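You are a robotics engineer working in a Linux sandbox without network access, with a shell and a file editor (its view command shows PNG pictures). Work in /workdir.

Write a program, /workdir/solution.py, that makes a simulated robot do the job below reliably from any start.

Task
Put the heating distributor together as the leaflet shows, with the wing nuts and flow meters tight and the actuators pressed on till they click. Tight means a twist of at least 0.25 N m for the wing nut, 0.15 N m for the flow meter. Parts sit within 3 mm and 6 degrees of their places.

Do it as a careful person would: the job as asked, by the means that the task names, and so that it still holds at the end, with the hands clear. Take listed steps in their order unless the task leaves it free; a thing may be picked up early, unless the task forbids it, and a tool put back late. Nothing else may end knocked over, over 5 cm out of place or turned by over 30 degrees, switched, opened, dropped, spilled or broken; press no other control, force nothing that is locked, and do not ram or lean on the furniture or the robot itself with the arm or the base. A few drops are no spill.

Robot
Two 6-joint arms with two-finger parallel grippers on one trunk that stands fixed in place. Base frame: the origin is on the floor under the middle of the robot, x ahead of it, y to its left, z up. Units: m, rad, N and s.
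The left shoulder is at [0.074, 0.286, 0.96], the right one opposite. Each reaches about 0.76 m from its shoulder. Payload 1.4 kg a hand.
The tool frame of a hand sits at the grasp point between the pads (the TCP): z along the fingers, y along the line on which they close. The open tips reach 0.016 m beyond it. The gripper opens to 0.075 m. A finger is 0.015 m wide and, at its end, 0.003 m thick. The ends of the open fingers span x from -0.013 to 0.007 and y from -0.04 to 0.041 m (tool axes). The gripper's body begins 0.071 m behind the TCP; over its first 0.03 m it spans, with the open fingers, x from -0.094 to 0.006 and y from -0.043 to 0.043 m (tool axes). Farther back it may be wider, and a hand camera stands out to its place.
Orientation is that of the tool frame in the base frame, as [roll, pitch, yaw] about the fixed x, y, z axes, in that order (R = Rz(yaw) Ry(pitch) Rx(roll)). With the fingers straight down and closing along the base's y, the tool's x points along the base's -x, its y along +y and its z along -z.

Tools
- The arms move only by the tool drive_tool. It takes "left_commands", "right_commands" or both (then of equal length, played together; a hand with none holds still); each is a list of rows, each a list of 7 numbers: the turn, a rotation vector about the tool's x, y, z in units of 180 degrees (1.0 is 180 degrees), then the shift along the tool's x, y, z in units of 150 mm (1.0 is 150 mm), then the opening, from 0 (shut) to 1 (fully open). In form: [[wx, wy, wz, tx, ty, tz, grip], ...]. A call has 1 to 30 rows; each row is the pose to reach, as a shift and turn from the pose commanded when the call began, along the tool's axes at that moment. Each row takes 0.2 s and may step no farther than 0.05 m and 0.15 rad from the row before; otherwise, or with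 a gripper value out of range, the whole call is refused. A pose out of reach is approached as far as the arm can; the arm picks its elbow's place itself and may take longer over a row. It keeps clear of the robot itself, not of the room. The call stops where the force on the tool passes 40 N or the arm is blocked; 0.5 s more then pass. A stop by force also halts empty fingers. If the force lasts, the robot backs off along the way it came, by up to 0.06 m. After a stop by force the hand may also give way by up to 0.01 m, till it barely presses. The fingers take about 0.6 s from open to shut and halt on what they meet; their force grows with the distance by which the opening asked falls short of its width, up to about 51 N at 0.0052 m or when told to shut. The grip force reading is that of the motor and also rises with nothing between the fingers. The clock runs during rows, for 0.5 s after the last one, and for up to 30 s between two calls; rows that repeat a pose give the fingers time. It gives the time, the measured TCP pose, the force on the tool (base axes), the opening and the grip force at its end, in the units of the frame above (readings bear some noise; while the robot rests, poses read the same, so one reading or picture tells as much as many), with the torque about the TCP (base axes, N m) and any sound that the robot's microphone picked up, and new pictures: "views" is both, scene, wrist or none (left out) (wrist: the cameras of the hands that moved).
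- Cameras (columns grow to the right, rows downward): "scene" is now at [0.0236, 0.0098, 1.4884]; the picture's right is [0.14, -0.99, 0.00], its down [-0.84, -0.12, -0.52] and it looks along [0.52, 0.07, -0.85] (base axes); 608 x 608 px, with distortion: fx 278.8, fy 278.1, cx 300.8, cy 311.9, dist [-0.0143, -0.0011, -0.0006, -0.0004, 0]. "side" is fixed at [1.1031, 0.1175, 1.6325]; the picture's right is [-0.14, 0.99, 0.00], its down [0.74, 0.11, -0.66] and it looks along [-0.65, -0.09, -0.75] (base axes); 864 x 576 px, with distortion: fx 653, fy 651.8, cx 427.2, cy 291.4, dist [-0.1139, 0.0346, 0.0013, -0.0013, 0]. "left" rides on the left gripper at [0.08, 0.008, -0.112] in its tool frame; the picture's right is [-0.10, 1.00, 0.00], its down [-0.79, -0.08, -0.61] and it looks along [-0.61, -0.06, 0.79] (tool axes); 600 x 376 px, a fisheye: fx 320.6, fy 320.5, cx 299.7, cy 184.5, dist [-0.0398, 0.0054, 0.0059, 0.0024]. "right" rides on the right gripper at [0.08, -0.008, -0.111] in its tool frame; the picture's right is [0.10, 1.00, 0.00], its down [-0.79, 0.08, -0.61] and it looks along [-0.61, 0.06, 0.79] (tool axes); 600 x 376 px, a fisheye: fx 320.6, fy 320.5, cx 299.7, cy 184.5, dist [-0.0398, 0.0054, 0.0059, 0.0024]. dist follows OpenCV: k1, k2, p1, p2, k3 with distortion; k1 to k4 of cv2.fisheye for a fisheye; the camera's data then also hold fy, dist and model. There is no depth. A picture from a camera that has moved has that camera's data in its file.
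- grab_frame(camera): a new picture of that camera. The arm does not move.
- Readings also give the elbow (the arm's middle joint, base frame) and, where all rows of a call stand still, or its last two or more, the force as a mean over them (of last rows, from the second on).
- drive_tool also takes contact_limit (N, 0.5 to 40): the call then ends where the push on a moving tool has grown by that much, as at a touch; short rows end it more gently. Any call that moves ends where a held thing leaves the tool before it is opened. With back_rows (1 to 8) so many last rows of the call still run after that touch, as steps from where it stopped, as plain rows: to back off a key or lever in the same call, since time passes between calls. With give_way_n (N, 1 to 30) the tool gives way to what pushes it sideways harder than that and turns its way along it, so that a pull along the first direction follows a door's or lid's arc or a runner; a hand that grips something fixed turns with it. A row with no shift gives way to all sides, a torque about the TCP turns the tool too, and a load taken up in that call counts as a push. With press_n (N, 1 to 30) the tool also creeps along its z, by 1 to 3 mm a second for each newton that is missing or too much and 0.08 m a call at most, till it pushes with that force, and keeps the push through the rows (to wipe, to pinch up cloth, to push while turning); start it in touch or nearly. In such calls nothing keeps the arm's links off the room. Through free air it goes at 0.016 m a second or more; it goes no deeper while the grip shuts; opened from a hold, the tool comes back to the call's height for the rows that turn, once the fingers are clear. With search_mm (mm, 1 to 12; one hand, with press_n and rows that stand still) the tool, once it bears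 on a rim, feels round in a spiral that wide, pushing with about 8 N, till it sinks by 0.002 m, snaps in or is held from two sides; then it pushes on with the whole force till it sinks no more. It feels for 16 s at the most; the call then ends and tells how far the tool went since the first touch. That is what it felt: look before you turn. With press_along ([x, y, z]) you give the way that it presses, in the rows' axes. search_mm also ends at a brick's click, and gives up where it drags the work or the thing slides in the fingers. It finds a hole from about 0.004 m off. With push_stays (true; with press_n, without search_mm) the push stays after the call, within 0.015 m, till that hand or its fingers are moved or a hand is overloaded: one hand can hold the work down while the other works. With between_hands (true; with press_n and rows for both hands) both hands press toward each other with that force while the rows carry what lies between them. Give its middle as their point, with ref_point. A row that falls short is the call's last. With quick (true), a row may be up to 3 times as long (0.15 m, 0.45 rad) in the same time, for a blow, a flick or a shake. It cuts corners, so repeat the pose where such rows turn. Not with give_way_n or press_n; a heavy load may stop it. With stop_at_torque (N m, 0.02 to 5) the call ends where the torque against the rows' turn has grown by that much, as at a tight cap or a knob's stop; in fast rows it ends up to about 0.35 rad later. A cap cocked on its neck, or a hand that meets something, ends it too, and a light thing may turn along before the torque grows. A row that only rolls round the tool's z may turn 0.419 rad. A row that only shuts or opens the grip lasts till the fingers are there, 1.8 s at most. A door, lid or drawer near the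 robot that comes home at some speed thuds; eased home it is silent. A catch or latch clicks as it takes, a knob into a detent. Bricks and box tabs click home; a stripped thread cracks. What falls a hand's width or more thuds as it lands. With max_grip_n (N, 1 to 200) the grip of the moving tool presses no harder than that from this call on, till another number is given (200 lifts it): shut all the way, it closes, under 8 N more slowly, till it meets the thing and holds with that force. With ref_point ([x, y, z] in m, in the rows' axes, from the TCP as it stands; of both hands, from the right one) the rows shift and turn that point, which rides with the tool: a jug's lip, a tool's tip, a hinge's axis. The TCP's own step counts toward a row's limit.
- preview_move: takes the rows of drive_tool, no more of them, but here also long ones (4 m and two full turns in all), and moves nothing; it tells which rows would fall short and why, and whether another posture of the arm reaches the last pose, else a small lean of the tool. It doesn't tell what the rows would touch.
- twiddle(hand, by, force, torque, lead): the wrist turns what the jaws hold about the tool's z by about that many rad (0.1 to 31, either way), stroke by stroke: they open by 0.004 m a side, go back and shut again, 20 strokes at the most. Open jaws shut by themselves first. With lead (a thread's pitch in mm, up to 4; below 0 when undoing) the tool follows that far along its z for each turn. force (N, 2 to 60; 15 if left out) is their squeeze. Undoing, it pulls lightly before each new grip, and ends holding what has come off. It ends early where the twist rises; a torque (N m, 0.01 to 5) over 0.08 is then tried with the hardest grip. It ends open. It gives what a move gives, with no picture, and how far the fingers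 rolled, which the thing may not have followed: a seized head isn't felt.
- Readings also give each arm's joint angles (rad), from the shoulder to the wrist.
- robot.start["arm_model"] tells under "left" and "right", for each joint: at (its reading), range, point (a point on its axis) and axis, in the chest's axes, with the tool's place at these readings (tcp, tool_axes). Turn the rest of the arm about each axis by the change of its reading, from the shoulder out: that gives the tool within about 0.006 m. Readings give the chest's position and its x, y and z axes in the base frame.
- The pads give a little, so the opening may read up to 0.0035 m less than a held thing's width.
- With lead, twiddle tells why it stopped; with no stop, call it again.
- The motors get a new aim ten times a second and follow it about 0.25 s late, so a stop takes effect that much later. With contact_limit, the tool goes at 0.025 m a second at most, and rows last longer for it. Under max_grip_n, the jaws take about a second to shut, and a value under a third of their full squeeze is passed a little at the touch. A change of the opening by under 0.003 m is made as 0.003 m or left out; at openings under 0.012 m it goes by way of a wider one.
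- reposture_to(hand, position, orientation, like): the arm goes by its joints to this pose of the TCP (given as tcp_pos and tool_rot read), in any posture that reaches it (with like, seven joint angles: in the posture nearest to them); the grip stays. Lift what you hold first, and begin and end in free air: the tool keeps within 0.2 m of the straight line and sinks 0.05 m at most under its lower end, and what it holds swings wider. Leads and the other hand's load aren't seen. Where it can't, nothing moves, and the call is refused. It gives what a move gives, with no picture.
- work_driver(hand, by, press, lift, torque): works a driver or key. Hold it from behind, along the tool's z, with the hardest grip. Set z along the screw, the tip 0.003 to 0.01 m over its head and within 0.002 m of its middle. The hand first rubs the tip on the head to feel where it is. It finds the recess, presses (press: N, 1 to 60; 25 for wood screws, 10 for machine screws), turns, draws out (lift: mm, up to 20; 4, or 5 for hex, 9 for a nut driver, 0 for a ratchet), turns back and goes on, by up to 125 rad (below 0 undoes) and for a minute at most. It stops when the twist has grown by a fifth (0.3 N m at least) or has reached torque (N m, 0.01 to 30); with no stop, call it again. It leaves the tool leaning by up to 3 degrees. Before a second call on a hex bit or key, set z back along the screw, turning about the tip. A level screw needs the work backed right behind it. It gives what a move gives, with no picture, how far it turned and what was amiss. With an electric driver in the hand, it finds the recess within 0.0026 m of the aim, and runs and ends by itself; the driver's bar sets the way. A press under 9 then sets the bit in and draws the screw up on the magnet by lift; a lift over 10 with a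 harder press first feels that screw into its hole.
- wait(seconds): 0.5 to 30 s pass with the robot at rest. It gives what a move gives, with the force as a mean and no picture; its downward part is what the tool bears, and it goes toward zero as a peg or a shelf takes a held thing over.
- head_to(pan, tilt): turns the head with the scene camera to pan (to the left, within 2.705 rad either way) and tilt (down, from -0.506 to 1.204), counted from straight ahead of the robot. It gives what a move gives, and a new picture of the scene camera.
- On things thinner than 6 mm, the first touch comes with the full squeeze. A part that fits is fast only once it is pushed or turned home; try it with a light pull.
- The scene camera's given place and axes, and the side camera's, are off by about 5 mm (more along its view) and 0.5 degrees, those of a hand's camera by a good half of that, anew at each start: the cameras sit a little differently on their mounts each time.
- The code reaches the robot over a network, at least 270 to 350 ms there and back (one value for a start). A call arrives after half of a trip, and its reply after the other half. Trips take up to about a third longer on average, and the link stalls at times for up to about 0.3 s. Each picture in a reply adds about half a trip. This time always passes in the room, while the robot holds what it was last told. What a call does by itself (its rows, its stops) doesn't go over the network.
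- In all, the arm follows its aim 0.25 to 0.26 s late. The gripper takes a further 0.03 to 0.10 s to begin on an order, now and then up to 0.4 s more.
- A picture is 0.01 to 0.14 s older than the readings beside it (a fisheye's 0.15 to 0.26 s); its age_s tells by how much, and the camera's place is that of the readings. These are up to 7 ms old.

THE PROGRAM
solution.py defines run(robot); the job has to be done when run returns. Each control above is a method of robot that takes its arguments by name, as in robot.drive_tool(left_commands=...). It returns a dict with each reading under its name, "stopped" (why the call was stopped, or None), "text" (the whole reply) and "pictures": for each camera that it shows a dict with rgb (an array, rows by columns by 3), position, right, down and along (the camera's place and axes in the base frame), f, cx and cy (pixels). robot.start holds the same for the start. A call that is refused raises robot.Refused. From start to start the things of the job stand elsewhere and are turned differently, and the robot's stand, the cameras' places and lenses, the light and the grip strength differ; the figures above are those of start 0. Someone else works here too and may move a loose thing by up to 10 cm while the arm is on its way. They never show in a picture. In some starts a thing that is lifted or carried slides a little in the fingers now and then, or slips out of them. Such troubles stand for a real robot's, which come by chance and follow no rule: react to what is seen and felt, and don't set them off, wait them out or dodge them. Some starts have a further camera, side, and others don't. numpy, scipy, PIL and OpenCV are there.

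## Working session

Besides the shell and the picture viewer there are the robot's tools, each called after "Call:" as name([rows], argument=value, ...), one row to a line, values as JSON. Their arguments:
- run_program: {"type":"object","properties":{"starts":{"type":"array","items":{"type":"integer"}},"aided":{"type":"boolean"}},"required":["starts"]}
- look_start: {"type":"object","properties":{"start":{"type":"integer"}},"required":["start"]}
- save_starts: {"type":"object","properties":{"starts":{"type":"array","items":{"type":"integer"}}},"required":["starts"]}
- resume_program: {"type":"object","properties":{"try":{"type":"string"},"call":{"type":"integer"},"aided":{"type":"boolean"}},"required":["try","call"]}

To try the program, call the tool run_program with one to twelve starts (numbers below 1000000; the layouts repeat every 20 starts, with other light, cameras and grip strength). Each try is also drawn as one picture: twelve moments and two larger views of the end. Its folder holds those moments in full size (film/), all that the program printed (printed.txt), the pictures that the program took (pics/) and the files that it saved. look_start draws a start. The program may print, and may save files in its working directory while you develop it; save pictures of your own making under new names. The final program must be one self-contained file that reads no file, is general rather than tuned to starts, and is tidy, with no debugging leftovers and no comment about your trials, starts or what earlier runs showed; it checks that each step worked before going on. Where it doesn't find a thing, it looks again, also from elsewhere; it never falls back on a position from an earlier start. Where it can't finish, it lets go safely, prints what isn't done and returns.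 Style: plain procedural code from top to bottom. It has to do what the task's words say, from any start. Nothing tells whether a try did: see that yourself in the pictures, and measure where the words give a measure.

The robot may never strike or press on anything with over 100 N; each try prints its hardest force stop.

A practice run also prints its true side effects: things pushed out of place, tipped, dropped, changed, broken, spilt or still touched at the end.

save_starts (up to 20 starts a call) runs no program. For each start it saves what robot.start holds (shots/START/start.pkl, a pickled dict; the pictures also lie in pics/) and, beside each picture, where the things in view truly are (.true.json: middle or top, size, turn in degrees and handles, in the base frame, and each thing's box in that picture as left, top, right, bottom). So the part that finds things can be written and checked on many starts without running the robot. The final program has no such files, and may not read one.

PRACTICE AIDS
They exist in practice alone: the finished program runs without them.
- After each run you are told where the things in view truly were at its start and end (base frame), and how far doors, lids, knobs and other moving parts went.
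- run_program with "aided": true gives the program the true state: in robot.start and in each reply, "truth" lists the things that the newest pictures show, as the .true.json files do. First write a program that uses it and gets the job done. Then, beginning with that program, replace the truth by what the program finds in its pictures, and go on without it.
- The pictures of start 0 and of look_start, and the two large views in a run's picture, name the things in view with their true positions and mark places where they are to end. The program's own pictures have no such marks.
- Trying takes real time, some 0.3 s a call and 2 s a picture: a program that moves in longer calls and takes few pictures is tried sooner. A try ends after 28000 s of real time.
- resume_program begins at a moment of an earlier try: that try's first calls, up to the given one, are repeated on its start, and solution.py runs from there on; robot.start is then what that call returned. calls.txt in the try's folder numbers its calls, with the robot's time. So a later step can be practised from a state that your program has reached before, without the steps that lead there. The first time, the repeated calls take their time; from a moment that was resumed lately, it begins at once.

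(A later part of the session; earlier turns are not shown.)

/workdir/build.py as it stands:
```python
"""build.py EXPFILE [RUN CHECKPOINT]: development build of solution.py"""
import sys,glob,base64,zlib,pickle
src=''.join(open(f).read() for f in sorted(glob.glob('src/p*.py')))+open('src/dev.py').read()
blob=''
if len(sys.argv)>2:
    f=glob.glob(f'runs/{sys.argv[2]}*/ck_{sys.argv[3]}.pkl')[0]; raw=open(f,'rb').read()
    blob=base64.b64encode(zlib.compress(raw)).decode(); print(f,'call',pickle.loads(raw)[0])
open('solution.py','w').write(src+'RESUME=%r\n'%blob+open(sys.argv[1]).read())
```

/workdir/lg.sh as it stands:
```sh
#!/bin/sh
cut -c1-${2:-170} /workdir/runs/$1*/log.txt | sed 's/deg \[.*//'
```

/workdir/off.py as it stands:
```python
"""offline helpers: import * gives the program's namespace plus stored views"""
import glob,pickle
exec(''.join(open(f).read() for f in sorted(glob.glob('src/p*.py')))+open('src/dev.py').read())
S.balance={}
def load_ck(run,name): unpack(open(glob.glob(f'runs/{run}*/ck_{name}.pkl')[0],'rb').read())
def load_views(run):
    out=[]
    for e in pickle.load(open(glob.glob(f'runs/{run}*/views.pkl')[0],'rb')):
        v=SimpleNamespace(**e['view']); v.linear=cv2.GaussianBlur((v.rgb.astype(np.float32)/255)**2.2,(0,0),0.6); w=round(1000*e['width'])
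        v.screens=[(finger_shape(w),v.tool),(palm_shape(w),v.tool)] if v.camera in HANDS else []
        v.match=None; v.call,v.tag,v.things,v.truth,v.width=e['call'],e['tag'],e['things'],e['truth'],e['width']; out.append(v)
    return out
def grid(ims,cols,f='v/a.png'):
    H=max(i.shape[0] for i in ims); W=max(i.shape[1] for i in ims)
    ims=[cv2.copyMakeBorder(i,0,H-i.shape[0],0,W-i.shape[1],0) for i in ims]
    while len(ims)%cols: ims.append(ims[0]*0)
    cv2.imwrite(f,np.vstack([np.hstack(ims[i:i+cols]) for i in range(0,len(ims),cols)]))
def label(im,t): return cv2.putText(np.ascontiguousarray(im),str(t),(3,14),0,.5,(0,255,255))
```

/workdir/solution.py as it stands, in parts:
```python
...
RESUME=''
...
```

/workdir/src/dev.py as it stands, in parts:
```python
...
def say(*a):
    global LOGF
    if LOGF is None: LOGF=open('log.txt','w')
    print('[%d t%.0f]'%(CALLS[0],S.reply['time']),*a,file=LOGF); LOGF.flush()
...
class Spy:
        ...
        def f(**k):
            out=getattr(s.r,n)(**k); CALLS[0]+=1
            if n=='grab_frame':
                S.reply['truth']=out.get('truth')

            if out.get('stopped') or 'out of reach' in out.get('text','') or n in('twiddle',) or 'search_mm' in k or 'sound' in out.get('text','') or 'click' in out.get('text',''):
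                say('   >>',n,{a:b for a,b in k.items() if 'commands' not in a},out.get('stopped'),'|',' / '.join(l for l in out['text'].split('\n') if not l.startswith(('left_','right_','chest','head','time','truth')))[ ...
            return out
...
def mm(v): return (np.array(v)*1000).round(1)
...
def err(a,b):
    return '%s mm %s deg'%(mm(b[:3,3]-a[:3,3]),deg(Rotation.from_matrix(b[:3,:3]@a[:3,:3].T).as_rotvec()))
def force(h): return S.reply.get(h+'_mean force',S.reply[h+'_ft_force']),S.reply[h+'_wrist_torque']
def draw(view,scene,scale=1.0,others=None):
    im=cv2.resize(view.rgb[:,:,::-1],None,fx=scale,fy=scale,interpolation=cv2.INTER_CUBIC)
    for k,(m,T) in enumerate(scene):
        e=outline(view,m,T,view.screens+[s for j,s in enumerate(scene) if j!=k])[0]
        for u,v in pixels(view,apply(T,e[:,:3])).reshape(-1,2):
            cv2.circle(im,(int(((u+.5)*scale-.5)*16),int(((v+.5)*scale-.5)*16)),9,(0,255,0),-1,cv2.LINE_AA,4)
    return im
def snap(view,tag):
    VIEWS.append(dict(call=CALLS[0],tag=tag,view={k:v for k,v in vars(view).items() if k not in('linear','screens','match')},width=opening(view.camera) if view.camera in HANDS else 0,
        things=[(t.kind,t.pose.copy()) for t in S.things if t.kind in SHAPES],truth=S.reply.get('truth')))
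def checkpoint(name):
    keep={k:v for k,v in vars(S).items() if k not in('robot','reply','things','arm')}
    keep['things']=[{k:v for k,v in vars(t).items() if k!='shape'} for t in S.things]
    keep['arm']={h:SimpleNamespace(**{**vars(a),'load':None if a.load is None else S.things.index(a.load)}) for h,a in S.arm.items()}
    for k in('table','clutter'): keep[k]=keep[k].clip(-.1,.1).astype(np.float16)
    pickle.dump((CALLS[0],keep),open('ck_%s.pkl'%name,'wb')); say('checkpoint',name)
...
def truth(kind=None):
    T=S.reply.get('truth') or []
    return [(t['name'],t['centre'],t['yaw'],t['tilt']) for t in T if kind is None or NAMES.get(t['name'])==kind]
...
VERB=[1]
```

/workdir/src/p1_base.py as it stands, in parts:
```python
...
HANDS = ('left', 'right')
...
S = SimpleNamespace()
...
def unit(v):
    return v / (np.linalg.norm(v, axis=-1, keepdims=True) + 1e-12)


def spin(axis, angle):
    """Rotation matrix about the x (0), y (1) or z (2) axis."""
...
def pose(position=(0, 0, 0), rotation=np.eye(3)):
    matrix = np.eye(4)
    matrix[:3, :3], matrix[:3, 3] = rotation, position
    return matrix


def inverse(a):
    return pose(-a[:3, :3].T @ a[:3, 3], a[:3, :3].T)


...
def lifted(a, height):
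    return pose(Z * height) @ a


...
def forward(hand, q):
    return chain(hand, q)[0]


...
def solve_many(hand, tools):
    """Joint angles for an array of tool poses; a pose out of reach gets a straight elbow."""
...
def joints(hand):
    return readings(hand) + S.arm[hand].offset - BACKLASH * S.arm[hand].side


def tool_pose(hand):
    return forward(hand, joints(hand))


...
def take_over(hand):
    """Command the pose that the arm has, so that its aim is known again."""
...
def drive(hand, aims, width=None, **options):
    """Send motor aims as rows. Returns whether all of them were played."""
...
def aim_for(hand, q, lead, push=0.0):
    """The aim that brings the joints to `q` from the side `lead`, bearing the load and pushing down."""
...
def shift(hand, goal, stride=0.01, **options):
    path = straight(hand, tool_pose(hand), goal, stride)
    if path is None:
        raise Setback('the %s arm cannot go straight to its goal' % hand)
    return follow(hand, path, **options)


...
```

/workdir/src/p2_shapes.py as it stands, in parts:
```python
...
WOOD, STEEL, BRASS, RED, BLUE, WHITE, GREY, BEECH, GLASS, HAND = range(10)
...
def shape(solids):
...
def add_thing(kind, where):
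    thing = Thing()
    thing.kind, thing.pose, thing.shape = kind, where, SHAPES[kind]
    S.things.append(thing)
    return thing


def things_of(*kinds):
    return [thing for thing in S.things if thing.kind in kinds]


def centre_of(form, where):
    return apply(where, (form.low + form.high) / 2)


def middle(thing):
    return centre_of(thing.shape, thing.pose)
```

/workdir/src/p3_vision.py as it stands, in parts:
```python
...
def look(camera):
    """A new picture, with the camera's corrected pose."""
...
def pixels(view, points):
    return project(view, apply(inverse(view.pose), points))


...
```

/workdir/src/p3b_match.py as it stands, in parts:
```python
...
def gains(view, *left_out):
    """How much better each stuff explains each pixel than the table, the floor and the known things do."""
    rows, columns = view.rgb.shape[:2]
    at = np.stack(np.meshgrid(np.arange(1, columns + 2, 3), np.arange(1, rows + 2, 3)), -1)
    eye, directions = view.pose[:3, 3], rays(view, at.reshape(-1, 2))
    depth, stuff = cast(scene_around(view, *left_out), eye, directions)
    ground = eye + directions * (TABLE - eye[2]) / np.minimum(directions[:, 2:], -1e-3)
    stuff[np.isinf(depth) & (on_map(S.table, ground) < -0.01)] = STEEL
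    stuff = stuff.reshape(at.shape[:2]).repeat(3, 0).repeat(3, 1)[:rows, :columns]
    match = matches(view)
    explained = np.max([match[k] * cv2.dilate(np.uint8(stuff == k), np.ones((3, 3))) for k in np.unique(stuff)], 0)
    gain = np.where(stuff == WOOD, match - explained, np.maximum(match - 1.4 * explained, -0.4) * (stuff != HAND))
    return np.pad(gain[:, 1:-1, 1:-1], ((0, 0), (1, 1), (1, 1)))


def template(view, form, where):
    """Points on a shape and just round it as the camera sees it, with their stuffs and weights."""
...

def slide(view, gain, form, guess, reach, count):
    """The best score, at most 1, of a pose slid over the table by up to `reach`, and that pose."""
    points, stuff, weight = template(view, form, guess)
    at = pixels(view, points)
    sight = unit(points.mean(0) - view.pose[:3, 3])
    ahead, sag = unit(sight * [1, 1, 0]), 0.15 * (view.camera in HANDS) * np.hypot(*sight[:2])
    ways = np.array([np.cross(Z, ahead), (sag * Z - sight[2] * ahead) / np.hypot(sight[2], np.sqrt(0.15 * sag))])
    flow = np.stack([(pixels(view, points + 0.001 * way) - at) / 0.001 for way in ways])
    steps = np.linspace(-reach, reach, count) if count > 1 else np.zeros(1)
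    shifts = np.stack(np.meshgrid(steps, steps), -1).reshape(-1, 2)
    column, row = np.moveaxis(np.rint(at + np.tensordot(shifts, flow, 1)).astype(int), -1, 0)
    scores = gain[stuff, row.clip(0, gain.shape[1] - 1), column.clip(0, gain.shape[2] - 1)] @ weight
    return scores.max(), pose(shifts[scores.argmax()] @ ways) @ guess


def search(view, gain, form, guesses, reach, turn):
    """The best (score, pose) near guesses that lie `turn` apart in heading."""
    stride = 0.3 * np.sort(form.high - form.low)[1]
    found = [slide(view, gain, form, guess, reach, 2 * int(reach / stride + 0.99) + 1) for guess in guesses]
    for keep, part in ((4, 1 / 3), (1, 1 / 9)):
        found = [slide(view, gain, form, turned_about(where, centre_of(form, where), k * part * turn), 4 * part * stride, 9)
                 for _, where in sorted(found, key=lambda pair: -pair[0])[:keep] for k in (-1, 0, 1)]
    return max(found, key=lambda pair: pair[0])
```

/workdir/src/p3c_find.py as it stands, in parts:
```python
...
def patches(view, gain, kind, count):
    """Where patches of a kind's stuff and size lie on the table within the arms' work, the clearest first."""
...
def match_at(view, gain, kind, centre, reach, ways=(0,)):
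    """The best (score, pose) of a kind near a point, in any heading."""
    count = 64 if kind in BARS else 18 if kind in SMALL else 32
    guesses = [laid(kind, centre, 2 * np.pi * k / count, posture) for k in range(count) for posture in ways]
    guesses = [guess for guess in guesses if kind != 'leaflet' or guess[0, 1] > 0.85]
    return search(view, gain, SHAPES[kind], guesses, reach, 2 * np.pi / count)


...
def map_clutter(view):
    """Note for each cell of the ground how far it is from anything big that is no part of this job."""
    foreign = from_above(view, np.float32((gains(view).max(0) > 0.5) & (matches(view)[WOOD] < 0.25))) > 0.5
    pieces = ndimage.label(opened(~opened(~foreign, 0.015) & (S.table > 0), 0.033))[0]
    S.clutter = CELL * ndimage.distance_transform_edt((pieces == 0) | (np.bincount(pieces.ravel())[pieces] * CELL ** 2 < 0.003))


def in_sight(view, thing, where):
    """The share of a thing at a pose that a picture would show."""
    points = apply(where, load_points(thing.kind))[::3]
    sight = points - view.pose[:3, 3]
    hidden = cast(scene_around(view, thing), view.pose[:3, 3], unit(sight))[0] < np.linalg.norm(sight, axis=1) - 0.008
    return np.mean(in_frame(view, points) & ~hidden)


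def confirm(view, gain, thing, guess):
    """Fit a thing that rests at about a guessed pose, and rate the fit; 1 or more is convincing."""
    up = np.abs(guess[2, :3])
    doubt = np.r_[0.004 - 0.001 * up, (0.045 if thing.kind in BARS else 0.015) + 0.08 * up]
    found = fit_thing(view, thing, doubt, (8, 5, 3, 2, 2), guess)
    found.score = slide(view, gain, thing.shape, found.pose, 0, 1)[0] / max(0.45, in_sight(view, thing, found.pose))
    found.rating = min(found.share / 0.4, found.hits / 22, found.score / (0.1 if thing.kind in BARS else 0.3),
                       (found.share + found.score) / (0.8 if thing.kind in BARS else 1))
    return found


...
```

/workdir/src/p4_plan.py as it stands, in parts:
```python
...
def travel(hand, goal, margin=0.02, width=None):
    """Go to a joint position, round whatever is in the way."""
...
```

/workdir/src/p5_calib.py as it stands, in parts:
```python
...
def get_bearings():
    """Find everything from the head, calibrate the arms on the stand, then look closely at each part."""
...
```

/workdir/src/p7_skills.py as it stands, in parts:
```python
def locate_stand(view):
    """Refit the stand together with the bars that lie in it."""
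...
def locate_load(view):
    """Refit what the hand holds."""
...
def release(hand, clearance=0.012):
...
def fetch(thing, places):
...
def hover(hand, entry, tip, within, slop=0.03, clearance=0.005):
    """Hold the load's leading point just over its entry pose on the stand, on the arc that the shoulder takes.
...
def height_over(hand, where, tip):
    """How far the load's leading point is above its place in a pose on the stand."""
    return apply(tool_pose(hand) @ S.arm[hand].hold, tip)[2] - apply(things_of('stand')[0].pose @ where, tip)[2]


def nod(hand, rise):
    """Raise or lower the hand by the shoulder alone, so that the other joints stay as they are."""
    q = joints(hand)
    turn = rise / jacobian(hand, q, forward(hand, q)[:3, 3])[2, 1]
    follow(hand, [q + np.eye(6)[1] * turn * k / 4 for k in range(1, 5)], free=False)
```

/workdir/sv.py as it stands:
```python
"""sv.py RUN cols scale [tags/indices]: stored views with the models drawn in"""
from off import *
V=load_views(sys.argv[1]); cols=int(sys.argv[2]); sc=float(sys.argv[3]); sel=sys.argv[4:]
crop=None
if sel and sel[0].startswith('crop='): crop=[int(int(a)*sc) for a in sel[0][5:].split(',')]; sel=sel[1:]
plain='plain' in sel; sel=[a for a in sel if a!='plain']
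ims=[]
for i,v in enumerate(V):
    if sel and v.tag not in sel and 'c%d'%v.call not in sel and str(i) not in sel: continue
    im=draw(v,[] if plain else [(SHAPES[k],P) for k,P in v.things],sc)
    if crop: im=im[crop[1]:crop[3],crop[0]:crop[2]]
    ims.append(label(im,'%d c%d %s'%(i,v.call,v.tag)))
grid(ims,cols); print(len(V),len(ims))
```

```bash
cd /workdir; cat > z2.py <<'E'
from off import *
load_ck('027','straps'); V=load_views('027'); S.reply={'time':0}
ims=[]
for v in V:
    if v.call in (297,305):
        S.things=[]
        for k,P in v.things: add_thing(k,P)
        th=min(things_of('nut'),key=lambda t:np.linalg.norm(middle(t)-v.tool[:3,3])); th.seen=.2
        g=gains(v,th); print(S.balance,v.pose[:3,3],unit(middle(th)-v.pose[:3,3]),v.tool[:3,2])
        sc,P=match_at(v,g,'nut',middle(th),.025); f=confirm(v,g,th,P); print(sc,err(th.pose,P),f.share,f.score,f.hits,err(th.pose,f.pose))
        ims.append(draw(v,[(th.shape,P),(th.shape,f.pose)],2)[100:400,400:800]); ims.append(cv2.resize(np.uint8(np.dstack([g[STEEL]]*3)*127+128),None,fx=2,fy=2)[100:400,400:800])
grid(ims,4)
E
python3 z2.py
```

```text
{'scene': array([ 0.2081, -0.2505,  4.6614], dtype=float32), 'right': array([ 0.1629, -0.2489,  4.7895], dtype=float32), 'left': array([ 0.1861, -0.256 ,  4.3764], dtype=float32)} [ 0.3185 -0.1466  0.797 ] [-0.1265 -0.9569 -0.2615] [-0.0693 -0.7632 -0.6424]
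0.38342557879643885 [  7.9 -12.   10.9] mm [ 0.  -0.1 70.3] deg 0.3333333333333333 0.3070340559945701 21 [  9.3 -12.   10.2] mm [ 0.1 -0.1 65.4] deg
{'scene': array([ 0.2081, -0.2505,  4.6614], dtype=float32), 'right': array([ 0.1629, -0.2489,  4.7895], dtype=float32), 'left': array([ 0.1853, -0.2517,  4.4277], dtype=float32)} [ 0.3022 -0.1447  0.7955] [-0.0542 -0.9659 -0.253 ] [-0.0092 -0.7651 -0.6439]
0.4208577833378847 [ 10.3 -12.2  10.9] mm [ 0.1 -0.1 61.7] deg 0.5161290322580645 0.38733683124059387 32 [ 10.1 -12.6  10.6] mm [ 0.1 -0.1 59.1] deg
```

View /workdir/v/a.png

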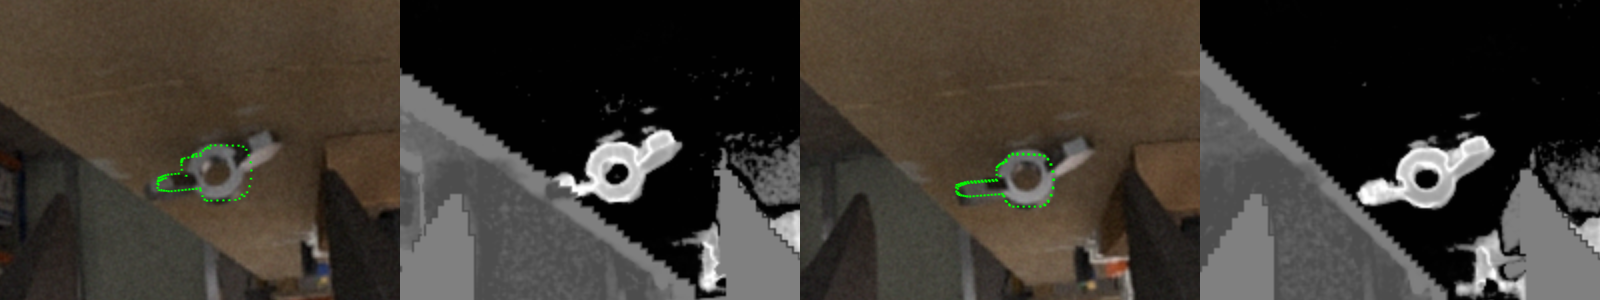

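```bash
cd /workdir; cat >> src/p7_skills.py <<'E'
def bear_down(hand, force, **options):
    """Press straight down on whatever the load rests on."""
    aim = aim_for(hand, joints(hand), np.zeros(6))
    drive(hand, [aim] * 4, press_n=force, press_along=(-forward(hand, aim)[2, :3]).tolist(), **options)
    take_over(hand)


E
cat > e2.py <<'E'
def turns(p,n): return [pose(p,spin(2,2*np.pi*k/n)) for k in range(n)]
def near(thing):
    t=min(truth(thing.kind),key=lambda t:np.linalg.norm(np.array(t[1])-middle(thing)),default=None)
    return t and t[1:]
def check(h,thing,tag):
    view=look(h); locate_load(view); locate_stand(view); snap(view,tag); say(tag,mm((inverse(things_of('stand')[0].pose)@thing.pose)[:3,3]),near(thing),truth('stand')[0][1:])
def bring(thing,places,rise):
    h,place=fetch(thing,places); entry=lifted(place,rise)
    travel(h,solve_many(h,lifted(things_of('stand')[0].pose@entry,.018)@inverse(S.arm[h].hold)))
    return h,place,entry
def enter(h,thing,entry,tip,within,offs,need=.004):
    for k,off in enumerate(offs):
        say('LAND',mm(hover(h,pose(np.r_[off,0]/1000)@entry,tip,within)))
        nod(h,-height_over(h,entry,tip)-.007); sunk=-height_over(h,entry,tip); say('SUNK',mm(sunk),force(h)); check(h,thing,'down')
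        if sunk>need: return True
        bear_down(h,8,search_mm=4); sunk=-height_over(h,entry,tip); say('SUNK2',mm(sunk),force(h)); check(h,thing,'felt')
        if sunk>need: return True
        nod(h,.008)
def put(thing,places,rise,tip,within,offs):
    h,place,entry=bring(thing,places,rise)
    assert enter(h,thing,entry,tip,within,offs)
    shift(h,lifted(tool_pose(h),-height_over(h,place,tip)-.002),.004,free=False); say('LEFT',mm(height_over(h,place,tip)),force(h))
    release(h); thing.place=place
    view=look(h); locate_stand(view); snap(view,'placed'); say('placed',near(thing))
def report():
    for t in S.things: say('   ',t.kind,middle(t),round(t.seen,2),near(t))
E
cat > e3.py <<'E'
def main():
    VERB[0]=0
    if not RESUME: get_bearings(); checkpoint('cal')
    for th,x,o in zip(things_of('strap'),(-.105,.105),((2.5,0),(0,2.5))):
        put(th,turns((x,0,.072),2),.022,np.array([0,0,.012]),.0005,[o,(0,0),(0,0),(0,1.5),(0,-1.5)])
    checkpoint('straps')
    th=max(things_of('nut'),key=lambda t:middle(t)[1])
    h,place,entry=bring(th,turns((.105,0,.0895),24),.0165); checkpoint('nut')
    enter(h,th,entry,np.zeros(3),.0004,[(0,0)],.002); checkpoint('down')
E
cat e2.py e3.py > exp.py; python3 build.py exp.py 026 bars
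```

```text
runs/026_start3/ck_bars.pkl call 138
```

Call:
resume_program(try="026_start3", call=138, aided=true)

```text
start 3: the program ran to its end; ended at 310 s after 2 calls; force stops 0; side effects: none; picture: runs/028_start3/film.png
truly, at the start (base frame, m): distributor stand middle [0.501, 0.206, 0.793], turned -95.0 degrees; red flow bar middle [0.504, 0.489, 0.788], turned -6.0 degrees; blue return bar middle [0.512, 0.576, 0.788], turned -6.0 degrees; clamp strap middle [0.311, 0.328, 0.747], turned 0.0 degrees; clamp strap middle [0.318, 0.123, 0.747], turned 14.0 degrees; wing nut middle [0.361, -0.117, 0.748], turned 90.0 degrees; wing nut middle [0.309, -0.204, 0.748], turned -174.0 degrees; flow meter middle [0.62, 0.01, 0.753], turned -172.0 degrees; valve actuator middle [0.7, -0.149, 0.76], turned -124.0 degrees; flow meter middle [0.61, -0.121, 0.753], turned -19.0 degrees; valve actuator middle [0.52, -0.232, 0.76], turned -53.0 degrees; flow meter middle [0.333, -0.007, 0.753], turned 63.0 degrees; valve actuator middle [0.426, -0.228, 0.76], turned 126.0 degrees; thumb screw middle [0.35, -0.429, 0.762], turned -90.0 degrees; thumb screw middle [0.35, -0.471, 0.762], turned -90.0 degrees; thumb screw middle [0.35, -0.387, 0.762], turned -90.0 degrees
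truly, at the end (base frame, m): distributor stand middle [0.501, 0.206, 0.793], turned -95.0 degrees; red flow bar middle [0.557, 0.217, 0.804], turned -95.0 degrees; blue return bar middle [0.448, 0.227, 0.804], turned -95.0 degrees; clamp strap middle [0.311, 0.328, 0.747], turned 0.0 degrees; clamp strap middle [0.292, 0.164, 0.747], turned 13.0 degrees; wing nut middle [0.361, -0.117, 0.748], turned 90.0 degrees; wing nut middle [0.309, -0.204, 0.748], turned -174.0 degrees; flow meter middle [0.62, 0.01, 0.753], turned -172.0 degrees; valve actuator middle [0.7, -0.149, 0.76], turned -124.0 degrees; flow meter middle [0.61, -0.121, 0.753], turned -19.0 degrees; valve actuator middle [0.52, -0.232, 0.76], turned -53.0 degrees; flow meter middle [0.333, -0.007, 0.753], turned 63.0 degrees; valve actuator middle [0.426, -0.228, 0.76], turned 126.0 degrees; meter holder middle [0.445, -0.08, 0.751], turned -90.0 degrees; thumb screw middle [0.35, -0.471, 0.762], turned -90.0 degrees; thumb screw middle [0.35, -0.429, 0.762], turned -90.0 degrees
^^^^^^^^^^^^^^^^^^^^^^^^^^^^^^^^^^^^^^^^^^^^^^^^^^^
  File "solution.py", line 1586, in put
    h,place,entry=bring(thing,places,rise)
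                  ~~~~~^^^^^^^^^^^^^^^^^^^
  File "solution.py", line 1574, in bring
    h,place=fetch(thing,places); entry=lifted(place,rise)
            ~~~~~^^^^^^^^^^^^^^
  File "solution.py", line 1411, in fetch
    say('plan', thing.kind, plan.hand, plan.steps, plan.skew, plan.grasp.width, deg(np.arccos(-(plan.goal @ plan.grasp.tool)[2, 2])), plan.goal[:3, 3])
                            ^^^^^^^^^
AttributeError: 'NoneType' object has no attribute 'hand'
```

```bash
cd /workdir; ./lg.sh 028 200 | head; python3 sv.py 028 1 1.3
```

```text
[138 t304] plan strap left 1 0.0 0.022 4.7 [0.512  0.3101 0.8122]
[140 t309] locate strap 0.64 0.78 67 [-28.   36.9  16.6] mm [  42.9 -174.7    0.1] deg
[140 t309] SETBACK the strap is not where it was
[140 t309] Traceback (most recent call last):
  File "solution.py", line 1555, in run
    main()
    ~~~~^^
  File "solution.py", line 1597, in main
    put(th,turns((x,0,.072),2),.022,np.array([0,0,.012]),.0005,[o,(0,0),(0,0),(0,1.5),(0,-1.5)])
    ~~~^^^^^^^^^^^^^^^^^^^^^^^^^^^^^^^^^^^^^^^^^^^^^^^^^^^^^^^^^^^^^^^^^^^^^^^^^^^^^^^^^^^^^^^^^
1 1
```

View /workdir/v/a.png

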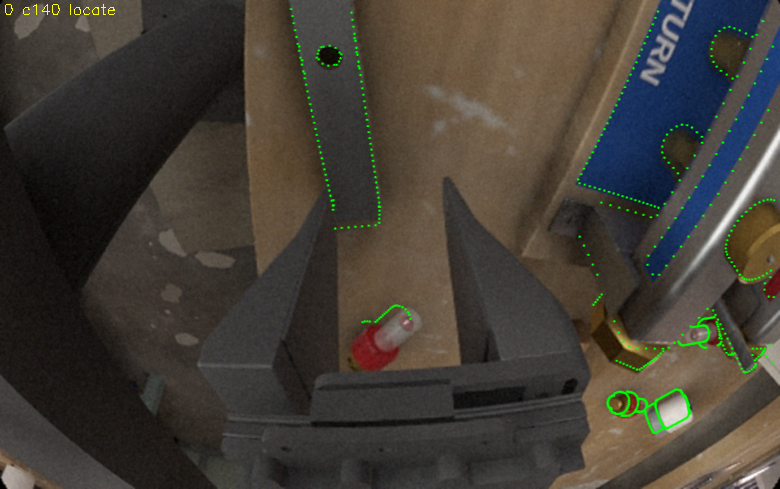

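```bash
cd /workdir; cat > z2.py <<'E'
from off import *
load_ck('026','bars'); V=load_views('028'); S.reply={'time':0}
v=V[0]; th=things_of('strap')[0]; print(middle(th),th.seen)
g=gains(v,th); c=middle(th)
for way in range(3):
    for spot in [c]+[s for s in patches(v,g,'strap',4) if .02<np.linalg.norm(s-c)<.15]:
        sc,P=match_at(v,g,'strap',spot,.05,[way]); f=confirm(v,g,th,P); print(way,spot,round(sc,2),centre_of(th.shape,P),round(f.share,2),round(f.score,2),f.hits,centre_of(th.shape,f.pose))
E
python3 z2.py
```

```text
[0.3195 0.1214 0.7473] 0.22811081956765386
0 [0.3195 0.1214 0.7473] 0.55 [0.3067 0.1082 0.7483] 0.41 0.59 55 [0.3055 0.1072 0.7464]
0 [0.295 0.146 0.74 ] 0.54 [0.3065 0.1072 0.7494] 0.43 0.62 58 [0.3057 0.1066 0.747 ]
1 [0.3195 0.1214 0.7473] 0.55 [0.3046 0.1075 0.7483] 0.43 0.58 59 [0.3042 0.1074 0.7498]
1 [0.295 0.146 0.74 ] 0.5 [0.2922 0.1574 0.7469] 0.64 0.78 67 [0.2915 0.1584 0.7489]
2 [0.3195 0.1214 0.7473] 0.33 [0.2939 0.1638 0.7474] 0.52 0.55 64 [0.2947 0.1643 0.7476]
2 [0.295 0.146 0.74 ] 0.32 [0.2938 0.1656 0.7499] 0.52 0.55 63 [0.2945 0.1656 0.7496]
```

```bash
cd /workdir; python3 - <<'E'
def sub(f,a,b):
    s=open(f).read(); assert a in s,(f,a); open(f,'w').write(s.replace(a,b))
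s=open('src/p3b_match.py').read()
a=s.index('def slide'); b=s.index('def search')
s=s[:a]+'''def slide(view, gain, form, guess, reach, count):
    """The best score, at most 1, of a pose slid over the table by up to `reach`, and that pose."""
    points, stuff, weight = template(view, form, guess)
    sight = unit(points.mean(0) - view.pose[:3, 3])
    ahead, sag = unit(sight * [1, 1, 0]), 0.15 * (view.camera in HANDS) * np.hypot(*sight[:2])
    ways = reach * np.array([np.cross(Z, ahead), (sag * Z - sight[2] * ahead) / np.hypot(sight[2], np.sqrt(0.15 * sag))])
    anchors = pixels(view, points + (np.array(list(itertools.product((-1, 0, 1), repeat=2))) @ ways)[:, None])
    steps = np.linspace(-1, 1, count)
    blend = np.column_stack([steps * (steps - 1) / 2, 1 - steps ** 2, steps * (steps + 1) / 2])
    column, row = np.moveaxis(np.rint(np.tensordot(np.kron(blend, blend), anchors, 1)).astype(int), -1, 0)
    row, column = row.clip(0, gain.shape[1] - 1), column.clip(0, gain.shape[2] - 1)
    scores = gain[stuff, row, column] @ weight / np.maximum(0.5, gain[HAND, row, column] @ weight.clip(0) / 0.6) ** 0.7
    return scores.max(), pose(steps[list(divmod(scores.argmax(), count))] @ ways) @ guess


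'''+s[b:]
s=s.replace('''    return np.pad(gain[:, 1:-1, 1:-1]''','''    gain[HAND] = stuff != HAND
    return np.pad(gain[:, 1:-1, 1:-1]''')
s=s.replace('''the floor and the known things do."""''','''the floor and the known things do.

    The hand's layer tells which pixels are not hidden by it.
    """''')
open('src/p3b_match.py','w').write(s)
sub('src/p3c_find.py',"gains(view).max(0) > 0.5","gains(view)[:HAND].max(0) > 0.5")
sub('src/p3c_find.py',"0, 1)[0] / max(0.45, in_sight(view, thing, found.pose))","0, 1)[0] / max(0.45, in_sight(view, thing, found.pose)) ** 0.3")
E
python3 z2.py
```

```text
[0.3195 0.1214 0.7473] 0.22811081956765386
0 [0.3195 0.1214 0.7473] 0.74 [0.2931 0.1578 0.7451] 0.79 0.79 74 [0.2931 0.1607 0.7458]
0 [0.295 0.146 0.74 ] 0.76 [0.2926 0.1607 0.7468] 0.78 0.79 73 [0.2932 0.1611 0.7468]
1 [0.3195 0.1214 0.7473] 0.72 [0.2913 0.1576 0.7448] 0.62 0.81 65 [0.2913 0.1579 0.7473]
1 [0.295 0.146 0.74 ] 0.75 [0.2922 0.1574 0.7469] 0.64 0.82 67 [0.2915 0.1584 0.7489]
2 [0.3195 0.1214 0.7473] 0.49 [0.2939 0.1638 0.7474] 0.52 0.56 64 [0.2947 0.1643 0.7476]
2 [0.295 0.146 0.74 ] 0.48 [0.294 0.166 0.75 ] 0.5 0.54 61 [0.2946 0.1659 0.7499]
```

```bash
cd /workdir; python3 build.py exp.py 026 bars; cat d2.py; cat ds.py
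```

```text
runs/026_start3/ck_bars.pkl call 138
from d1 import *
OUT={}; ims=[]
for s in STARTS:
    V=load_fitted(s); true=S.things; S.things=[]; v=V[2]; survey(v)
    d=things_of('stand')[0].pose@inverse([t for t in true if t.kind=='stand'][0].pose); v.pose=inverse(d)@v.pose; S.things=[]; survey(v)
    print(s,*[t.kind[:3]+' '+rate(t.kind,getattr(t,'score',0),t.pose,true).replace('0.00:','') for t in S.things],sep='|')
    OUT[s]=S.table,[(t.kind,t.pose) for t in S.things]
    im=draw(v,[(t.shape,t.pose) for t in S.things],1.4); 
    for u in pixels(v,GROUND[(S.table>0)&(S.table<.003)])*1.4: cv2.circle(im,tuple(u.astype(int)),0,(0,255,255))
    ims.append(label(im[230:590,90:740],s))
pickle.dump(OUT,open('d2.pkl','wb')); grid(ims[3:9],2)
# dataset of run 024 with corrected camera poses; python3 ds.py refits the things
from off import *
exec(open('e1.py').read())
CAL=pickle.load(open('c7.pkl','rb')); STARTS=list(CAL)
def load(s):
    run='024_start%d'%s; load_ck(run,'cal'); V=load_views(run); arms,st=CAL[s]
    for h in HANDS: S.arm[h].offset,S.arm[h].shift,S.arm[h].mount=arms[h]
    for v in V:
        if v.camera in HANDS:
            v.tool=forward(v.camera,v.joints+S.arm[v.camera].offset); v.pose=v.tool@S.arm[v.camera].mount@v.mount; v.screens=[(f,v.tool) for f,_ in v.screens]
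    return V,st
def load_fitted(s):
    V,st=load(s); S.things=[]
    for k,P in pickle.load(open('ds.pkl','rb'))[s]: add_thing(k,P)
    return V
if __name__=='__main__':
  OUT={}
  for s in STARTS:
    V,st=load(s); d=st@inverse(S.stand_seen); seen={}
    for v in V[:3]:
        for t in v.truth: seen[t['name'],tuple(t['centre'])]=t
    S.things=[]; world_from(seen.values()); S.things=[t for t in S.things if t.kind in SHAPES]
    for t in S.things: t.pose=d@t.pose
    H=[v for v in V if v.camera in HANDS]; line=[]
    for t in S.things:
        if t.kind=='stand': continue
        vs=sorted([v for v in H if in_frame(v,middle(t),30)],key=lambda v:np.linalg.norm(v.pose[:3,3]-middle(t)))[:6]
        if not vs: line.append(t.kind+' unseen'); continue
        G=[t.pose]
        if t.kind in SMALL[1:]:
            G=[turned_about(t.pose,middle(t),a) for a in np.arange(0,6.2,np.pi/10)]; G=[fit([(v,t.shape,np.eye(4),v.screens) for v in vs[:3]],g,[.003]*3+[.1]*3,(6,4,3)) for g in G]; G=[max(G,key=lambda f:f.hits).pose]
        if t.kind=='blue bar' and s in(112,115): G=[pose(middle(t)*[1,1,0]+Z*(TABLE+.03),t.pose[:3,:3]@spin(0,a)) for a in(1.57,-1.57)]
        F=[fit([(v,t.shape,np.eye(4),scene_around(v,t)) for v in vs],g,[.004]*3+[.1]*3,(10,7,5,3,2,2)) for g in G]
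        k=np.argmax([f.hits for f in F]); line.append('%s %d %.2f %.0f'%(t.kind[:4],k,F[k].share,1000*apart(G[k],F[k].pose)[0])); t.pose=F[k].pose
    print(s,' | '.join(line)); OUT[s]=[(t.kind,t.pose) for t in S.things]
  pickle.dump(OUT,open('ds.pkl','wb'))
```

Call:
resume_program(try="026_start3", call=138, aided=true)

```text
start 3: the program ran to its end; ended at 580 s after 126 calls; force stops 0; side effects: none; picture: runs/029_start3/film.png
truly, at the start (base frame, m): distributor stand middle [0.501, 0.206, 0.793], turned -95.0 degrees; red flow bar middle [0.504, 0.489, 0.788], turned -6.0 degrees; blue return bar middle [0.512, 0.576, 0.788], turned -6.0 degrees; clamp strap middle [0.311, 0.328, 0.747], turned 0.0 degrees; clamp strap middle [0.318, 0.123, 0.747], turned 14.0 degrees; wing nut middle [0.361, -0.117, 0.748], turned 90.0 degrees; wing nut middle [0.309, -0.204, 0.748], turned -174.0 degrees; flow meter middle [0.62, 0.01, 0.753], turned -172.0 degrees; valve actuator middle [0.7, -0.149, 0.76], turned -124.0 degrees; flow meter middle [0.61, -0.121, 0.753], turned -19.0 degrees; valve actuator middle [0.52, -0.232, 0.76], turned -53.0 degrees; flow meter middle [0.333, -0.007, 0.753], turned 63.0 degrees; valve actuator middle [0.426, -0.228, 0.76], turned 126.0 degrees; thumb screw middle [0.35, -0.429, 0.762], turned -90.0 degrees; thumb screw middle [0.35, -0.471, 0.762], turned -90.0 degrees; thumb screw middle [0.35, -0.387, 0.762], turned -90.0 degrees
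truly, at the end (base frame, m): distributor stand middle [0.501, 0.206, 0.793], turned -95.0 degrees; red flow bar middle [0.557, 0.217, 0.804], turned -95.0 degrees; blue return bar middle [0.448, 0.227, 0.804], turned -95.0 degrees; clamp strap middle [0.491, 0.101, 0.822], turned -95.0 degrees; clamp strap middle [0.51, 0.31, 0.822], turned 85.0 degrees; wing nut middle [0.294, -0.285, 0.747], turned 180.0 degrees; wing nut middle [0.309, -0.204, 0.748], turned -174.0 degrees; flow meter middle [0.62, 0.01, 0.753], turned -172.0 degrees; valve actuator middle [0.7, -0.149, 0.76], turned -124.0 degrees; flow meter middle [0.61, -0.121, 0.753], turned -19.0 degrees; valve actuator middle [0.52, -0.232, 0.76], turned -53.0 degrees; flow meter middle [0.333, -0.007, 0.753], turned 63.0 degrees; valve actuator middle [0.426, -0.228, 0.76], turned 126.0 degrees; thumb screw middle [0.35, -0.345, 0.762], turned -90.0 degrees; thumb screw middle [0.35, -0.387, 0.762], turned -90.0 degrees; screw holder middle [0.35, -0.408, 0.751], turned -90.0 degrees
  File "solution.py", line 1604, in main
    h,place,entry=bring(th,turns((.105,0,.0895),24),.0165); checkpoint('nut')
                  ~~~~~^^^^^^^^^^^^^^^^^^^^^^^^^^^^^^^^^^^
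  File "solution.py", line 1578, in bring
    h,place=fetch(thing,places); entry=lifted(place,rise)
            ~~~~~^^^^^^^^^^^^^^
  File "solution.py", line 1415, in fetch
    say('plan', thing.kind, plan.hand, plan.steps, plan.skew, plan.grasp.width, deg(np.arccos(-(plan.goal @ plan.grasp.tool)[2, 2])), plan.goal[:3, 3])
                            ^^^^^^^^^
AttributeError: 'NoneType' object has no attribute 'hand'
```

```bash
cd /workdir; ./lg.sh 029 260 | grep -v -e '] load' -e '] stand' -e 'hover' -e '] rim'
```

```text
[138 t304] plan strap left 1 0.0 0.022 4.7 [0.512  0.3101 0.8122]
[140 t309] locate strap 0.79 0.79 74 [-26.4  39.2  -1.5] mm [ -0.2   0.4 179.2] deg
[140 t309] SETBACK the strap is not where it was
[140 t309] plan strap left 1 0.0 0.022 4.7 [0.512  0.3101 0.8122]
[142 t313] locate strap 0.88 0.91 107 [0.5 0.9 1.4] mm [-0.2 -0.   0.6] deg
[145 t317] locate strap 0.77 0.89 95 [ 0.1 -0.5 -0.2] mm [-0.2 -0.1  0.2] deg
[147 t321] at grasp [-0.8  0.2 -1.1] mm [ 0.1  0.1 -0. ] deg
[148 t323] closed 0.0214 55.3 ([1.2, -0.1, 0.2], [-0.02, 0.05, 0.01])
[163 t349] LAND [0.2 0.1 0. ]
[164 t351] SUNK -0.5 ([-4.1, 0.5, 3.0], [0.03, 0.02, -0.03])
[165 t351] down [-102.3    0.4   96.2] ([0.51, 0.307, 0.845], 85.0, 1) ([0.501, 0.206, 0.793], -95.0, 0)
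[166 t351]    >> drive_tool {'press_n': 8, 'press_along': [0.15581844989656785, 0.01302492707571494, 0.9876998339305839], 'search_mm': 4} None | left joints allow a turn about the tool's z of: [1.92, -2.269] / the left tool went since the first touch: [-0.0001
[167 t372] SUNK2 -3.1 ([0.4, -1.2, 1.8], [0.04, 0.01, 0.0])
[168 t372] felt [-102.4    0.6   96.4] ([0.51, 0.307, 0.845], 84.0, 3) ([0.501, 0.206, 0.793], -95.0, 0)
[191 t405] LAND [-0.   0.1  0. ]
[192 t407] SUNK 5.8 ([-3.4, -0.3, -0.1], [0.03, 0.05, 0.05])
[193 t407] down [-105.2   -0.6   88.6] ([0.51, 0.31, 0.836], 85.0, 1) ([0.501, 0.206, 0.793], -95.0, 0)
[194 t410] LEFT 3.5 ([4.4, 0.0, 5.2], [0.04, 0.47, -0.01])
[198 t415] placed ([0.51, 0.31, 0.822], 85.0, 0)
[198 t415] plan strap left 1 0.0 0.022 10.2 [0.495  0.1019 0.8116]
[200 t422] locate strap 0.92 0.66 118 [-0.9  5.2 -4.8] mm [0.1 0.1 0.1] deg
[202 t425] locate strap 0.90 0.61 111 [-0.4  2.2 -0.4] mm [-0.  0. -0.] deg
[208 t435] at grasp [-0.1 -0.7  2.5] mm [-0.5  0.1 -0.3] deg
[209 t437] closed 0.0214 55.0 ([-0.1, 0.1, -0.3], [-0.01, -0.04, -0.01])
[224 t463] LAND [ 0.3 -0.1  0. ]
[225 t466] SUNK 7.7 ([-2.9, 0.8, -0.1], [0.05, 0.02, 0.0])
[226 t466] down [105.    2.2  86.6] ([0.491, 0.101, 0.838], -95.0, 1) ([0.501, 0.206, 0.793], -95.0, 0)
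[227 t469] LEFT -0.8 ([0.4, -0.3, 2.9], [0.05, 0.36, 0.01])
[231 t474] placed ([0.491, 0.101, 0.822], -95.0, 0)
[231 t474] checkpoint straps
[231 t474] plan nut right 2 0.0 0.042 10.0 [ 0.295  -0.301   0.7484]
[236 t492] locate nut 0.80 0.82 76 [-1.8  2.4  1.4] mm [ 0.1 -0.1 -4.8] deg
[239 t496] locate nut 0.76 0.75 71 [0.1 0.3 0.6] mm [ 0.1 -0.1 -0.7] deg
[240 t498] at grasp [-0.6 -0.5 -0.1] mm [-0.2  0.1  0.3] deg
[241 t501] closed 0.0406 27.3 ([0.4, -0.1, 1.0], [-0.01, -0.03, -0.01])
[249 t518] locate nut 0.47 0.44 45 [-2.5  3.8 -1.7] mm [-0.1  0.   0. ] deg
[249 t518] plan nut left 1 0.0 0.042 39.7 [0.495  0.0997 0.8312]
[254 t540] locate nut 0.03 -0.28 3 [ 0.7 -0.3  0.8] mm [ 0.  -0.  -0.6] deg
[254 t540] SETBACK the nut is not where it was
[258 t559] locate nut 0.46 0.45 44 [-5.   3.  -1.5] mm [-0.1  0.   1.6] deg
[260 t565] locate nut 0.55 0.39 52 [-1.5  3.1 -2.2] mm [-0.1 -0.   0.4] deg
[264 t580] locate nut 0.52 0.51 50 [-10.4  -6.3  -2.4] mm [-0.   0.1 -6.3] deg
[264 t580] Traceback (most recent call last):
  File "solution.py", line 1559, in run
    main()
    ~~~~^^
  File "solution.py", line 1604, in main
    h,place,entry=bring(th,turns((.105,0,.0895),24),.0165); checkpoint('nut')
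                  ~~~~~^^^^^^^^^^^^^^^^^^^^^^^^^^^^^^^^^^^
  File "solution.py", line 1578, in bring
    h,place=fetch(thing,places); entry=lifted(place,rise)
            ~~~~~^^^^^^^^^^^^^^
  File "solution.py", line 1415, in fetch
    say('plan', thing.kind, plan.hand, plan.steps, plan.skew, plan.grasp.width, deg(np.arccos(-(plan.goal @ plan.grasp.tool)[2, 2])), plan.goal[:3, 3])
                            ^^^^^^^^^
AttributeError: 'NoneType' object has no attribute 'hand'
```

```bash
cd /workdir; python3 sv.py 029 2 1.25 c241 c243 c249 c254 c258; grep -n "went since" runs/029*/log.txt | cut -c150-600
```

```text
28 3
eft joints allow a turn about the tool's z of: [1.92, -2.269] / the left tool went since the first touch: [-0.0001, -0.0001, 0.0002]
```

View /workdir/v/a.png

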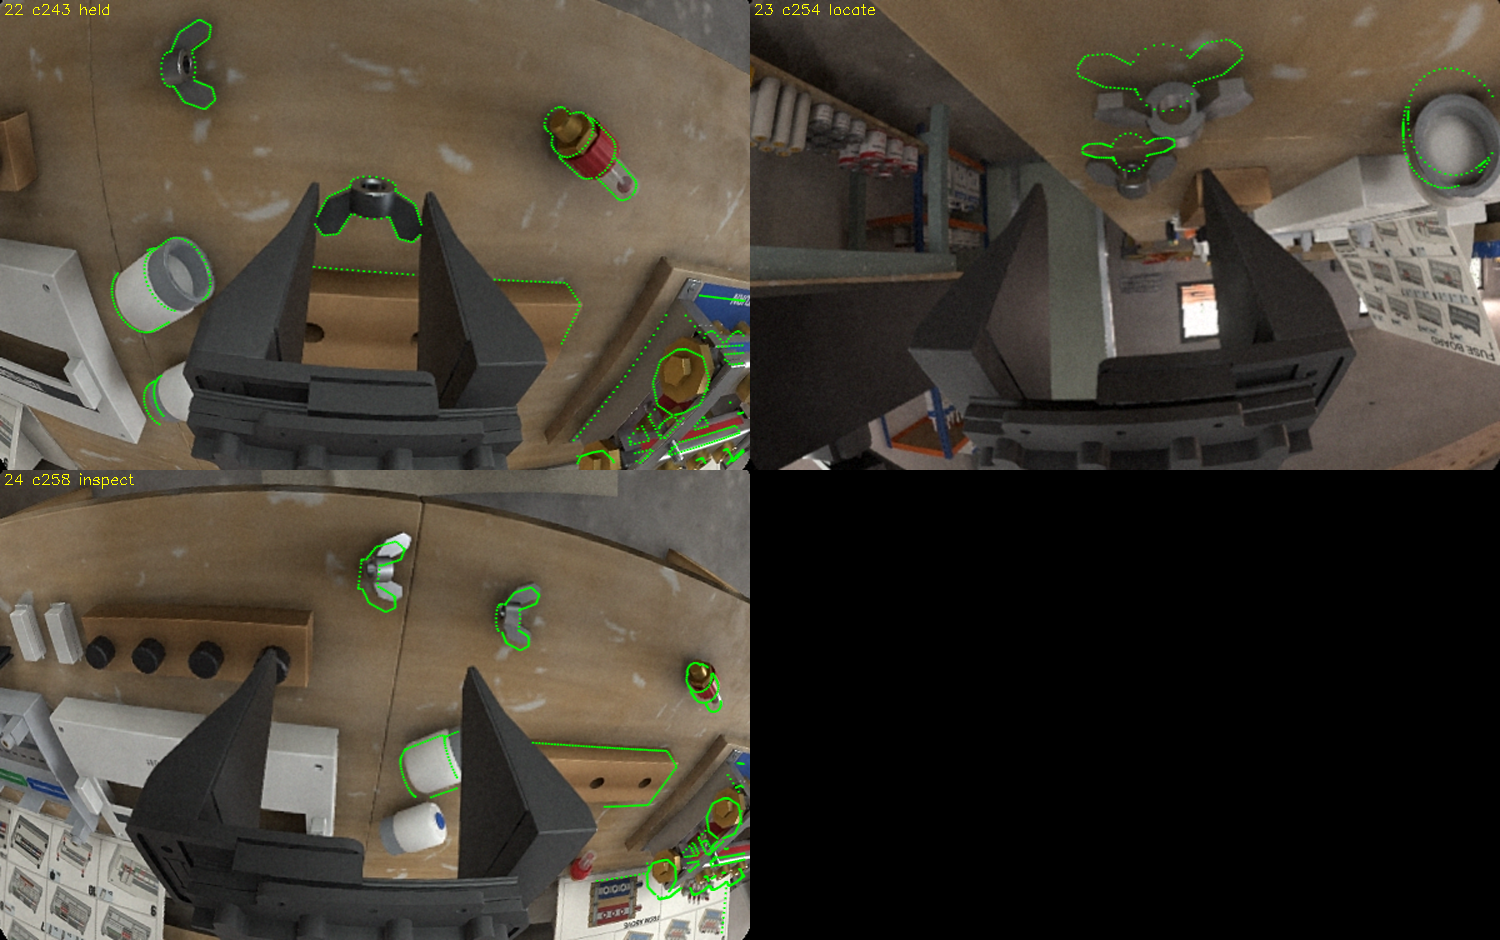

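```bash
cd /workdir; cat c5.py; echo ------; cat c7.py; echo -----; cat c8.py; echo ----; cat e1.py; ls runs/
```

```text
from off import *
D={}
for s in (100,102,104,107,108,110,112,115,116,119):
    run='024_start%d'%s; load_ck(run,'cal'); V=[v for v in load_views(run) if v.tag=='cal']
    st=things_of('stand')[0]; true=S.stand_seen
    sight=[]
    for v in V:
        arm=S.arm[v.camera]; v.pose=forward(v.camera,v.joints+arm.offset)@arm.mount@v.mount
        v.tool=forward(v.camera,v.joints+arm.offset); v.screens=[(f,v.tool) for f,_ in v.screens]
        f=sight_stand(v,st,False)
        if f.share>.4 and f.hits>60:
            spread = 4 * np.linalg.inv(f.information) + np.diag(np.square([0.0012] * 3 + [0.005] * 3))
            sight.append((v.camera,v.joints,arm.mount@v.mount,inverse(v.pose)@f.pose,np.linalg.cholesky(np.linalg.inv(spread)).T))
    D[s]=(true,sight); print(s,len(V),len(sight),err(true,st.pose),[mm(S.arm[h].offset) for h in HANDS])
pickle.dump(D,open('c5.pkl','wb'))
------
# recalibrate run 024 offline with the new model and store corrected views
from off import *
D=pickle.load(open('c5.pkl','rb')); OUT={}
for s in D:
    run='024_start%d'%s; load_ck(run,'cal'); true,sight=D[s]
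    sg=[(SimpleNamespace(camera=h,joints=q,mount=inverse(S.arm[h].mount)@m),seen,w) for h,q,m,seen,w in sight]
    t=time.time(); refit_arms(sg); st=things_of('stand')[0]; print(s,err(true,st.pose),round(time.time()-t,2))
    OUT[s]={h:(S.arm[h].offset,S.arm[h].shift,S.arm[h].mount) for h in HANDS},st.pose
pickle.dump(OUT,open('c7.pkl','wb'))
-----
from ds import *
def wood(v):
    t=tints(v.rgb[::4,::4]).reshape(-1,3); t=t[(t[:,0]>.02)&(t[:,0]<.3)&(t[:,1]<-.14)&(t[:,1]>-.45)&(t[:,2]>4.1)]
    return np.median(t,0)
PX=[]
for s in STARTS:
    V=load_fitted(s); st=things_of('stand')[0].pose[:3,3]
    for v in V:
        if v.camera=='scene' or (v.tag=='cal' and v.call%3): continue
        T=tints(cv2.GaussianBlur(v.rgb.astype(np.float32),(0,0),.6))-wood(v); sc=[]
        for t in S.things:
            if t.kind=='rest' or not in_frame(v,middle(t),10) or np.linalg.norm(middle(t)-v.pose[:3,3])>.45: continue
            f=fit_thing(v,t,[.003]*3+[.04]*3,(6,4,3,2))
            if f.share>.5 and f.hits>20: sc.append((t,f.pose))
        for t,P in sc:
            c=pixels(v,apply(P,t.shape.corners)); lo=np.maximum(c.min(0)-15,0).astype(int); hi=np.minimum(c.max(0)+15,[599,375]).astype(int)
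            st_=2 if t.kind in SMALL else 3
            at=np.stack(np.meshgrid(np.arange(lo[0],hi[0],st_),np.arange(lo[1],hi[1],st_)),-1); r=rays(v,at.reshape(-1,2))
            d,k=cast([(t.shape,P)],v.pose[:3,3],r); d2,k2=cast(scene_around(v,t),v.pose[:3,3],r)
            lab=np.where(d2<d,np.where(k2==HAND,HAND,20),np.where(np.isfinite(d),k,11 if t.kind in SMALL+('strap',) else 20)).reshape(at.shape[:2]).astype(np.uint8)
            ok=(cv2.erode(lab,np.ones((3,3)))==cv2.dilate(lab,np.ones((3,3))))&(lab<20)
            PX.append((s,t.kind,np.c_[T[at[ok][:,1],at[ok][:,0]],lab[ok]]))
pickle.dump(PX,open('c8.pkl','wb'))
----
def world_from(T):
    for t in T:
        k=NAMES.get(t['name']); c=np.array(t['centre']); yaw=np.radians(t['yaw']); R=spin(2,yaw); flat=pose([c[0],c[1],TABLE],R)
        if k in('stand','strap','holder','rest'): add_thing(k,flat)
        elif k and 'bar' in k: add_thing(k,pose(c+R@[0.017,0,0.0035],R))
        elif k: add_thing(k,lying(k,c,yaw-np.pi/2))
        elif t['name']=='distributor leaflet': add_thing('leaflet',flat@pose((0,-.095,0)))
        elif 'leaflet' not in t['name']: add_thing('other',flat,shape([box(np.array([-500,500])*t['size'][0],np.array([-500,500])*t['size'][1],(0,1000*(t['foot_top_z'][1]-TABLE)),WHITE,0)]))
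    if not things_of('rest'):
        a,b=things_of('red bar')[0].pose,things_of('blue bar')[0].pose
        add_thing('rest',pose(np.r_[a[:2,3]+a[:2,1]*.044,TABLE],a[:3,:3]))
    st=things_of('stand')[0].pose
    S.edge=[min(middle(t)[0] for t in things_of(*SMALL,'strap'))-0.015,things_of('rest')[0].pose[1,3],st[1,3]-0.45]
def from_truth():
    seen={}
    def note():
        for t in S.reply['truth']: seen[t['name'],tuple(t['centre'])]=t
    note()
    for h in HANDS:
        side=1 if h=='left' else -1
        follow(h,sweep(h,joints(h),np.array([1.3*side,-0.3,1.9,1.1,0,0]),0.035))
    for pan in (-0.5,0.8,0.15):
        S.reply=S.robot.head_to(pan=pan,tilt=1.0); note(); snap(look('scene'),'head')
    world_from(seen.values())
002_start0
003_start5
004_start5
005_start5
006_start1
006_start25
006_start3
007_start5
008_start5
009_start5
010_start5
011_start5
012_start5
013_start5
014_start5
015_start5
016_start5
017_start5
018_start5
019_start45
020_start45
021_start45
022_start3
023_start3
024_start100
024_start102
024_start104
024_start107
024_start108
024_start110
024_start112
024_start115
024_start116
024_start119
025_start3
026_start3
027_start3
028_start3
029_start3
```

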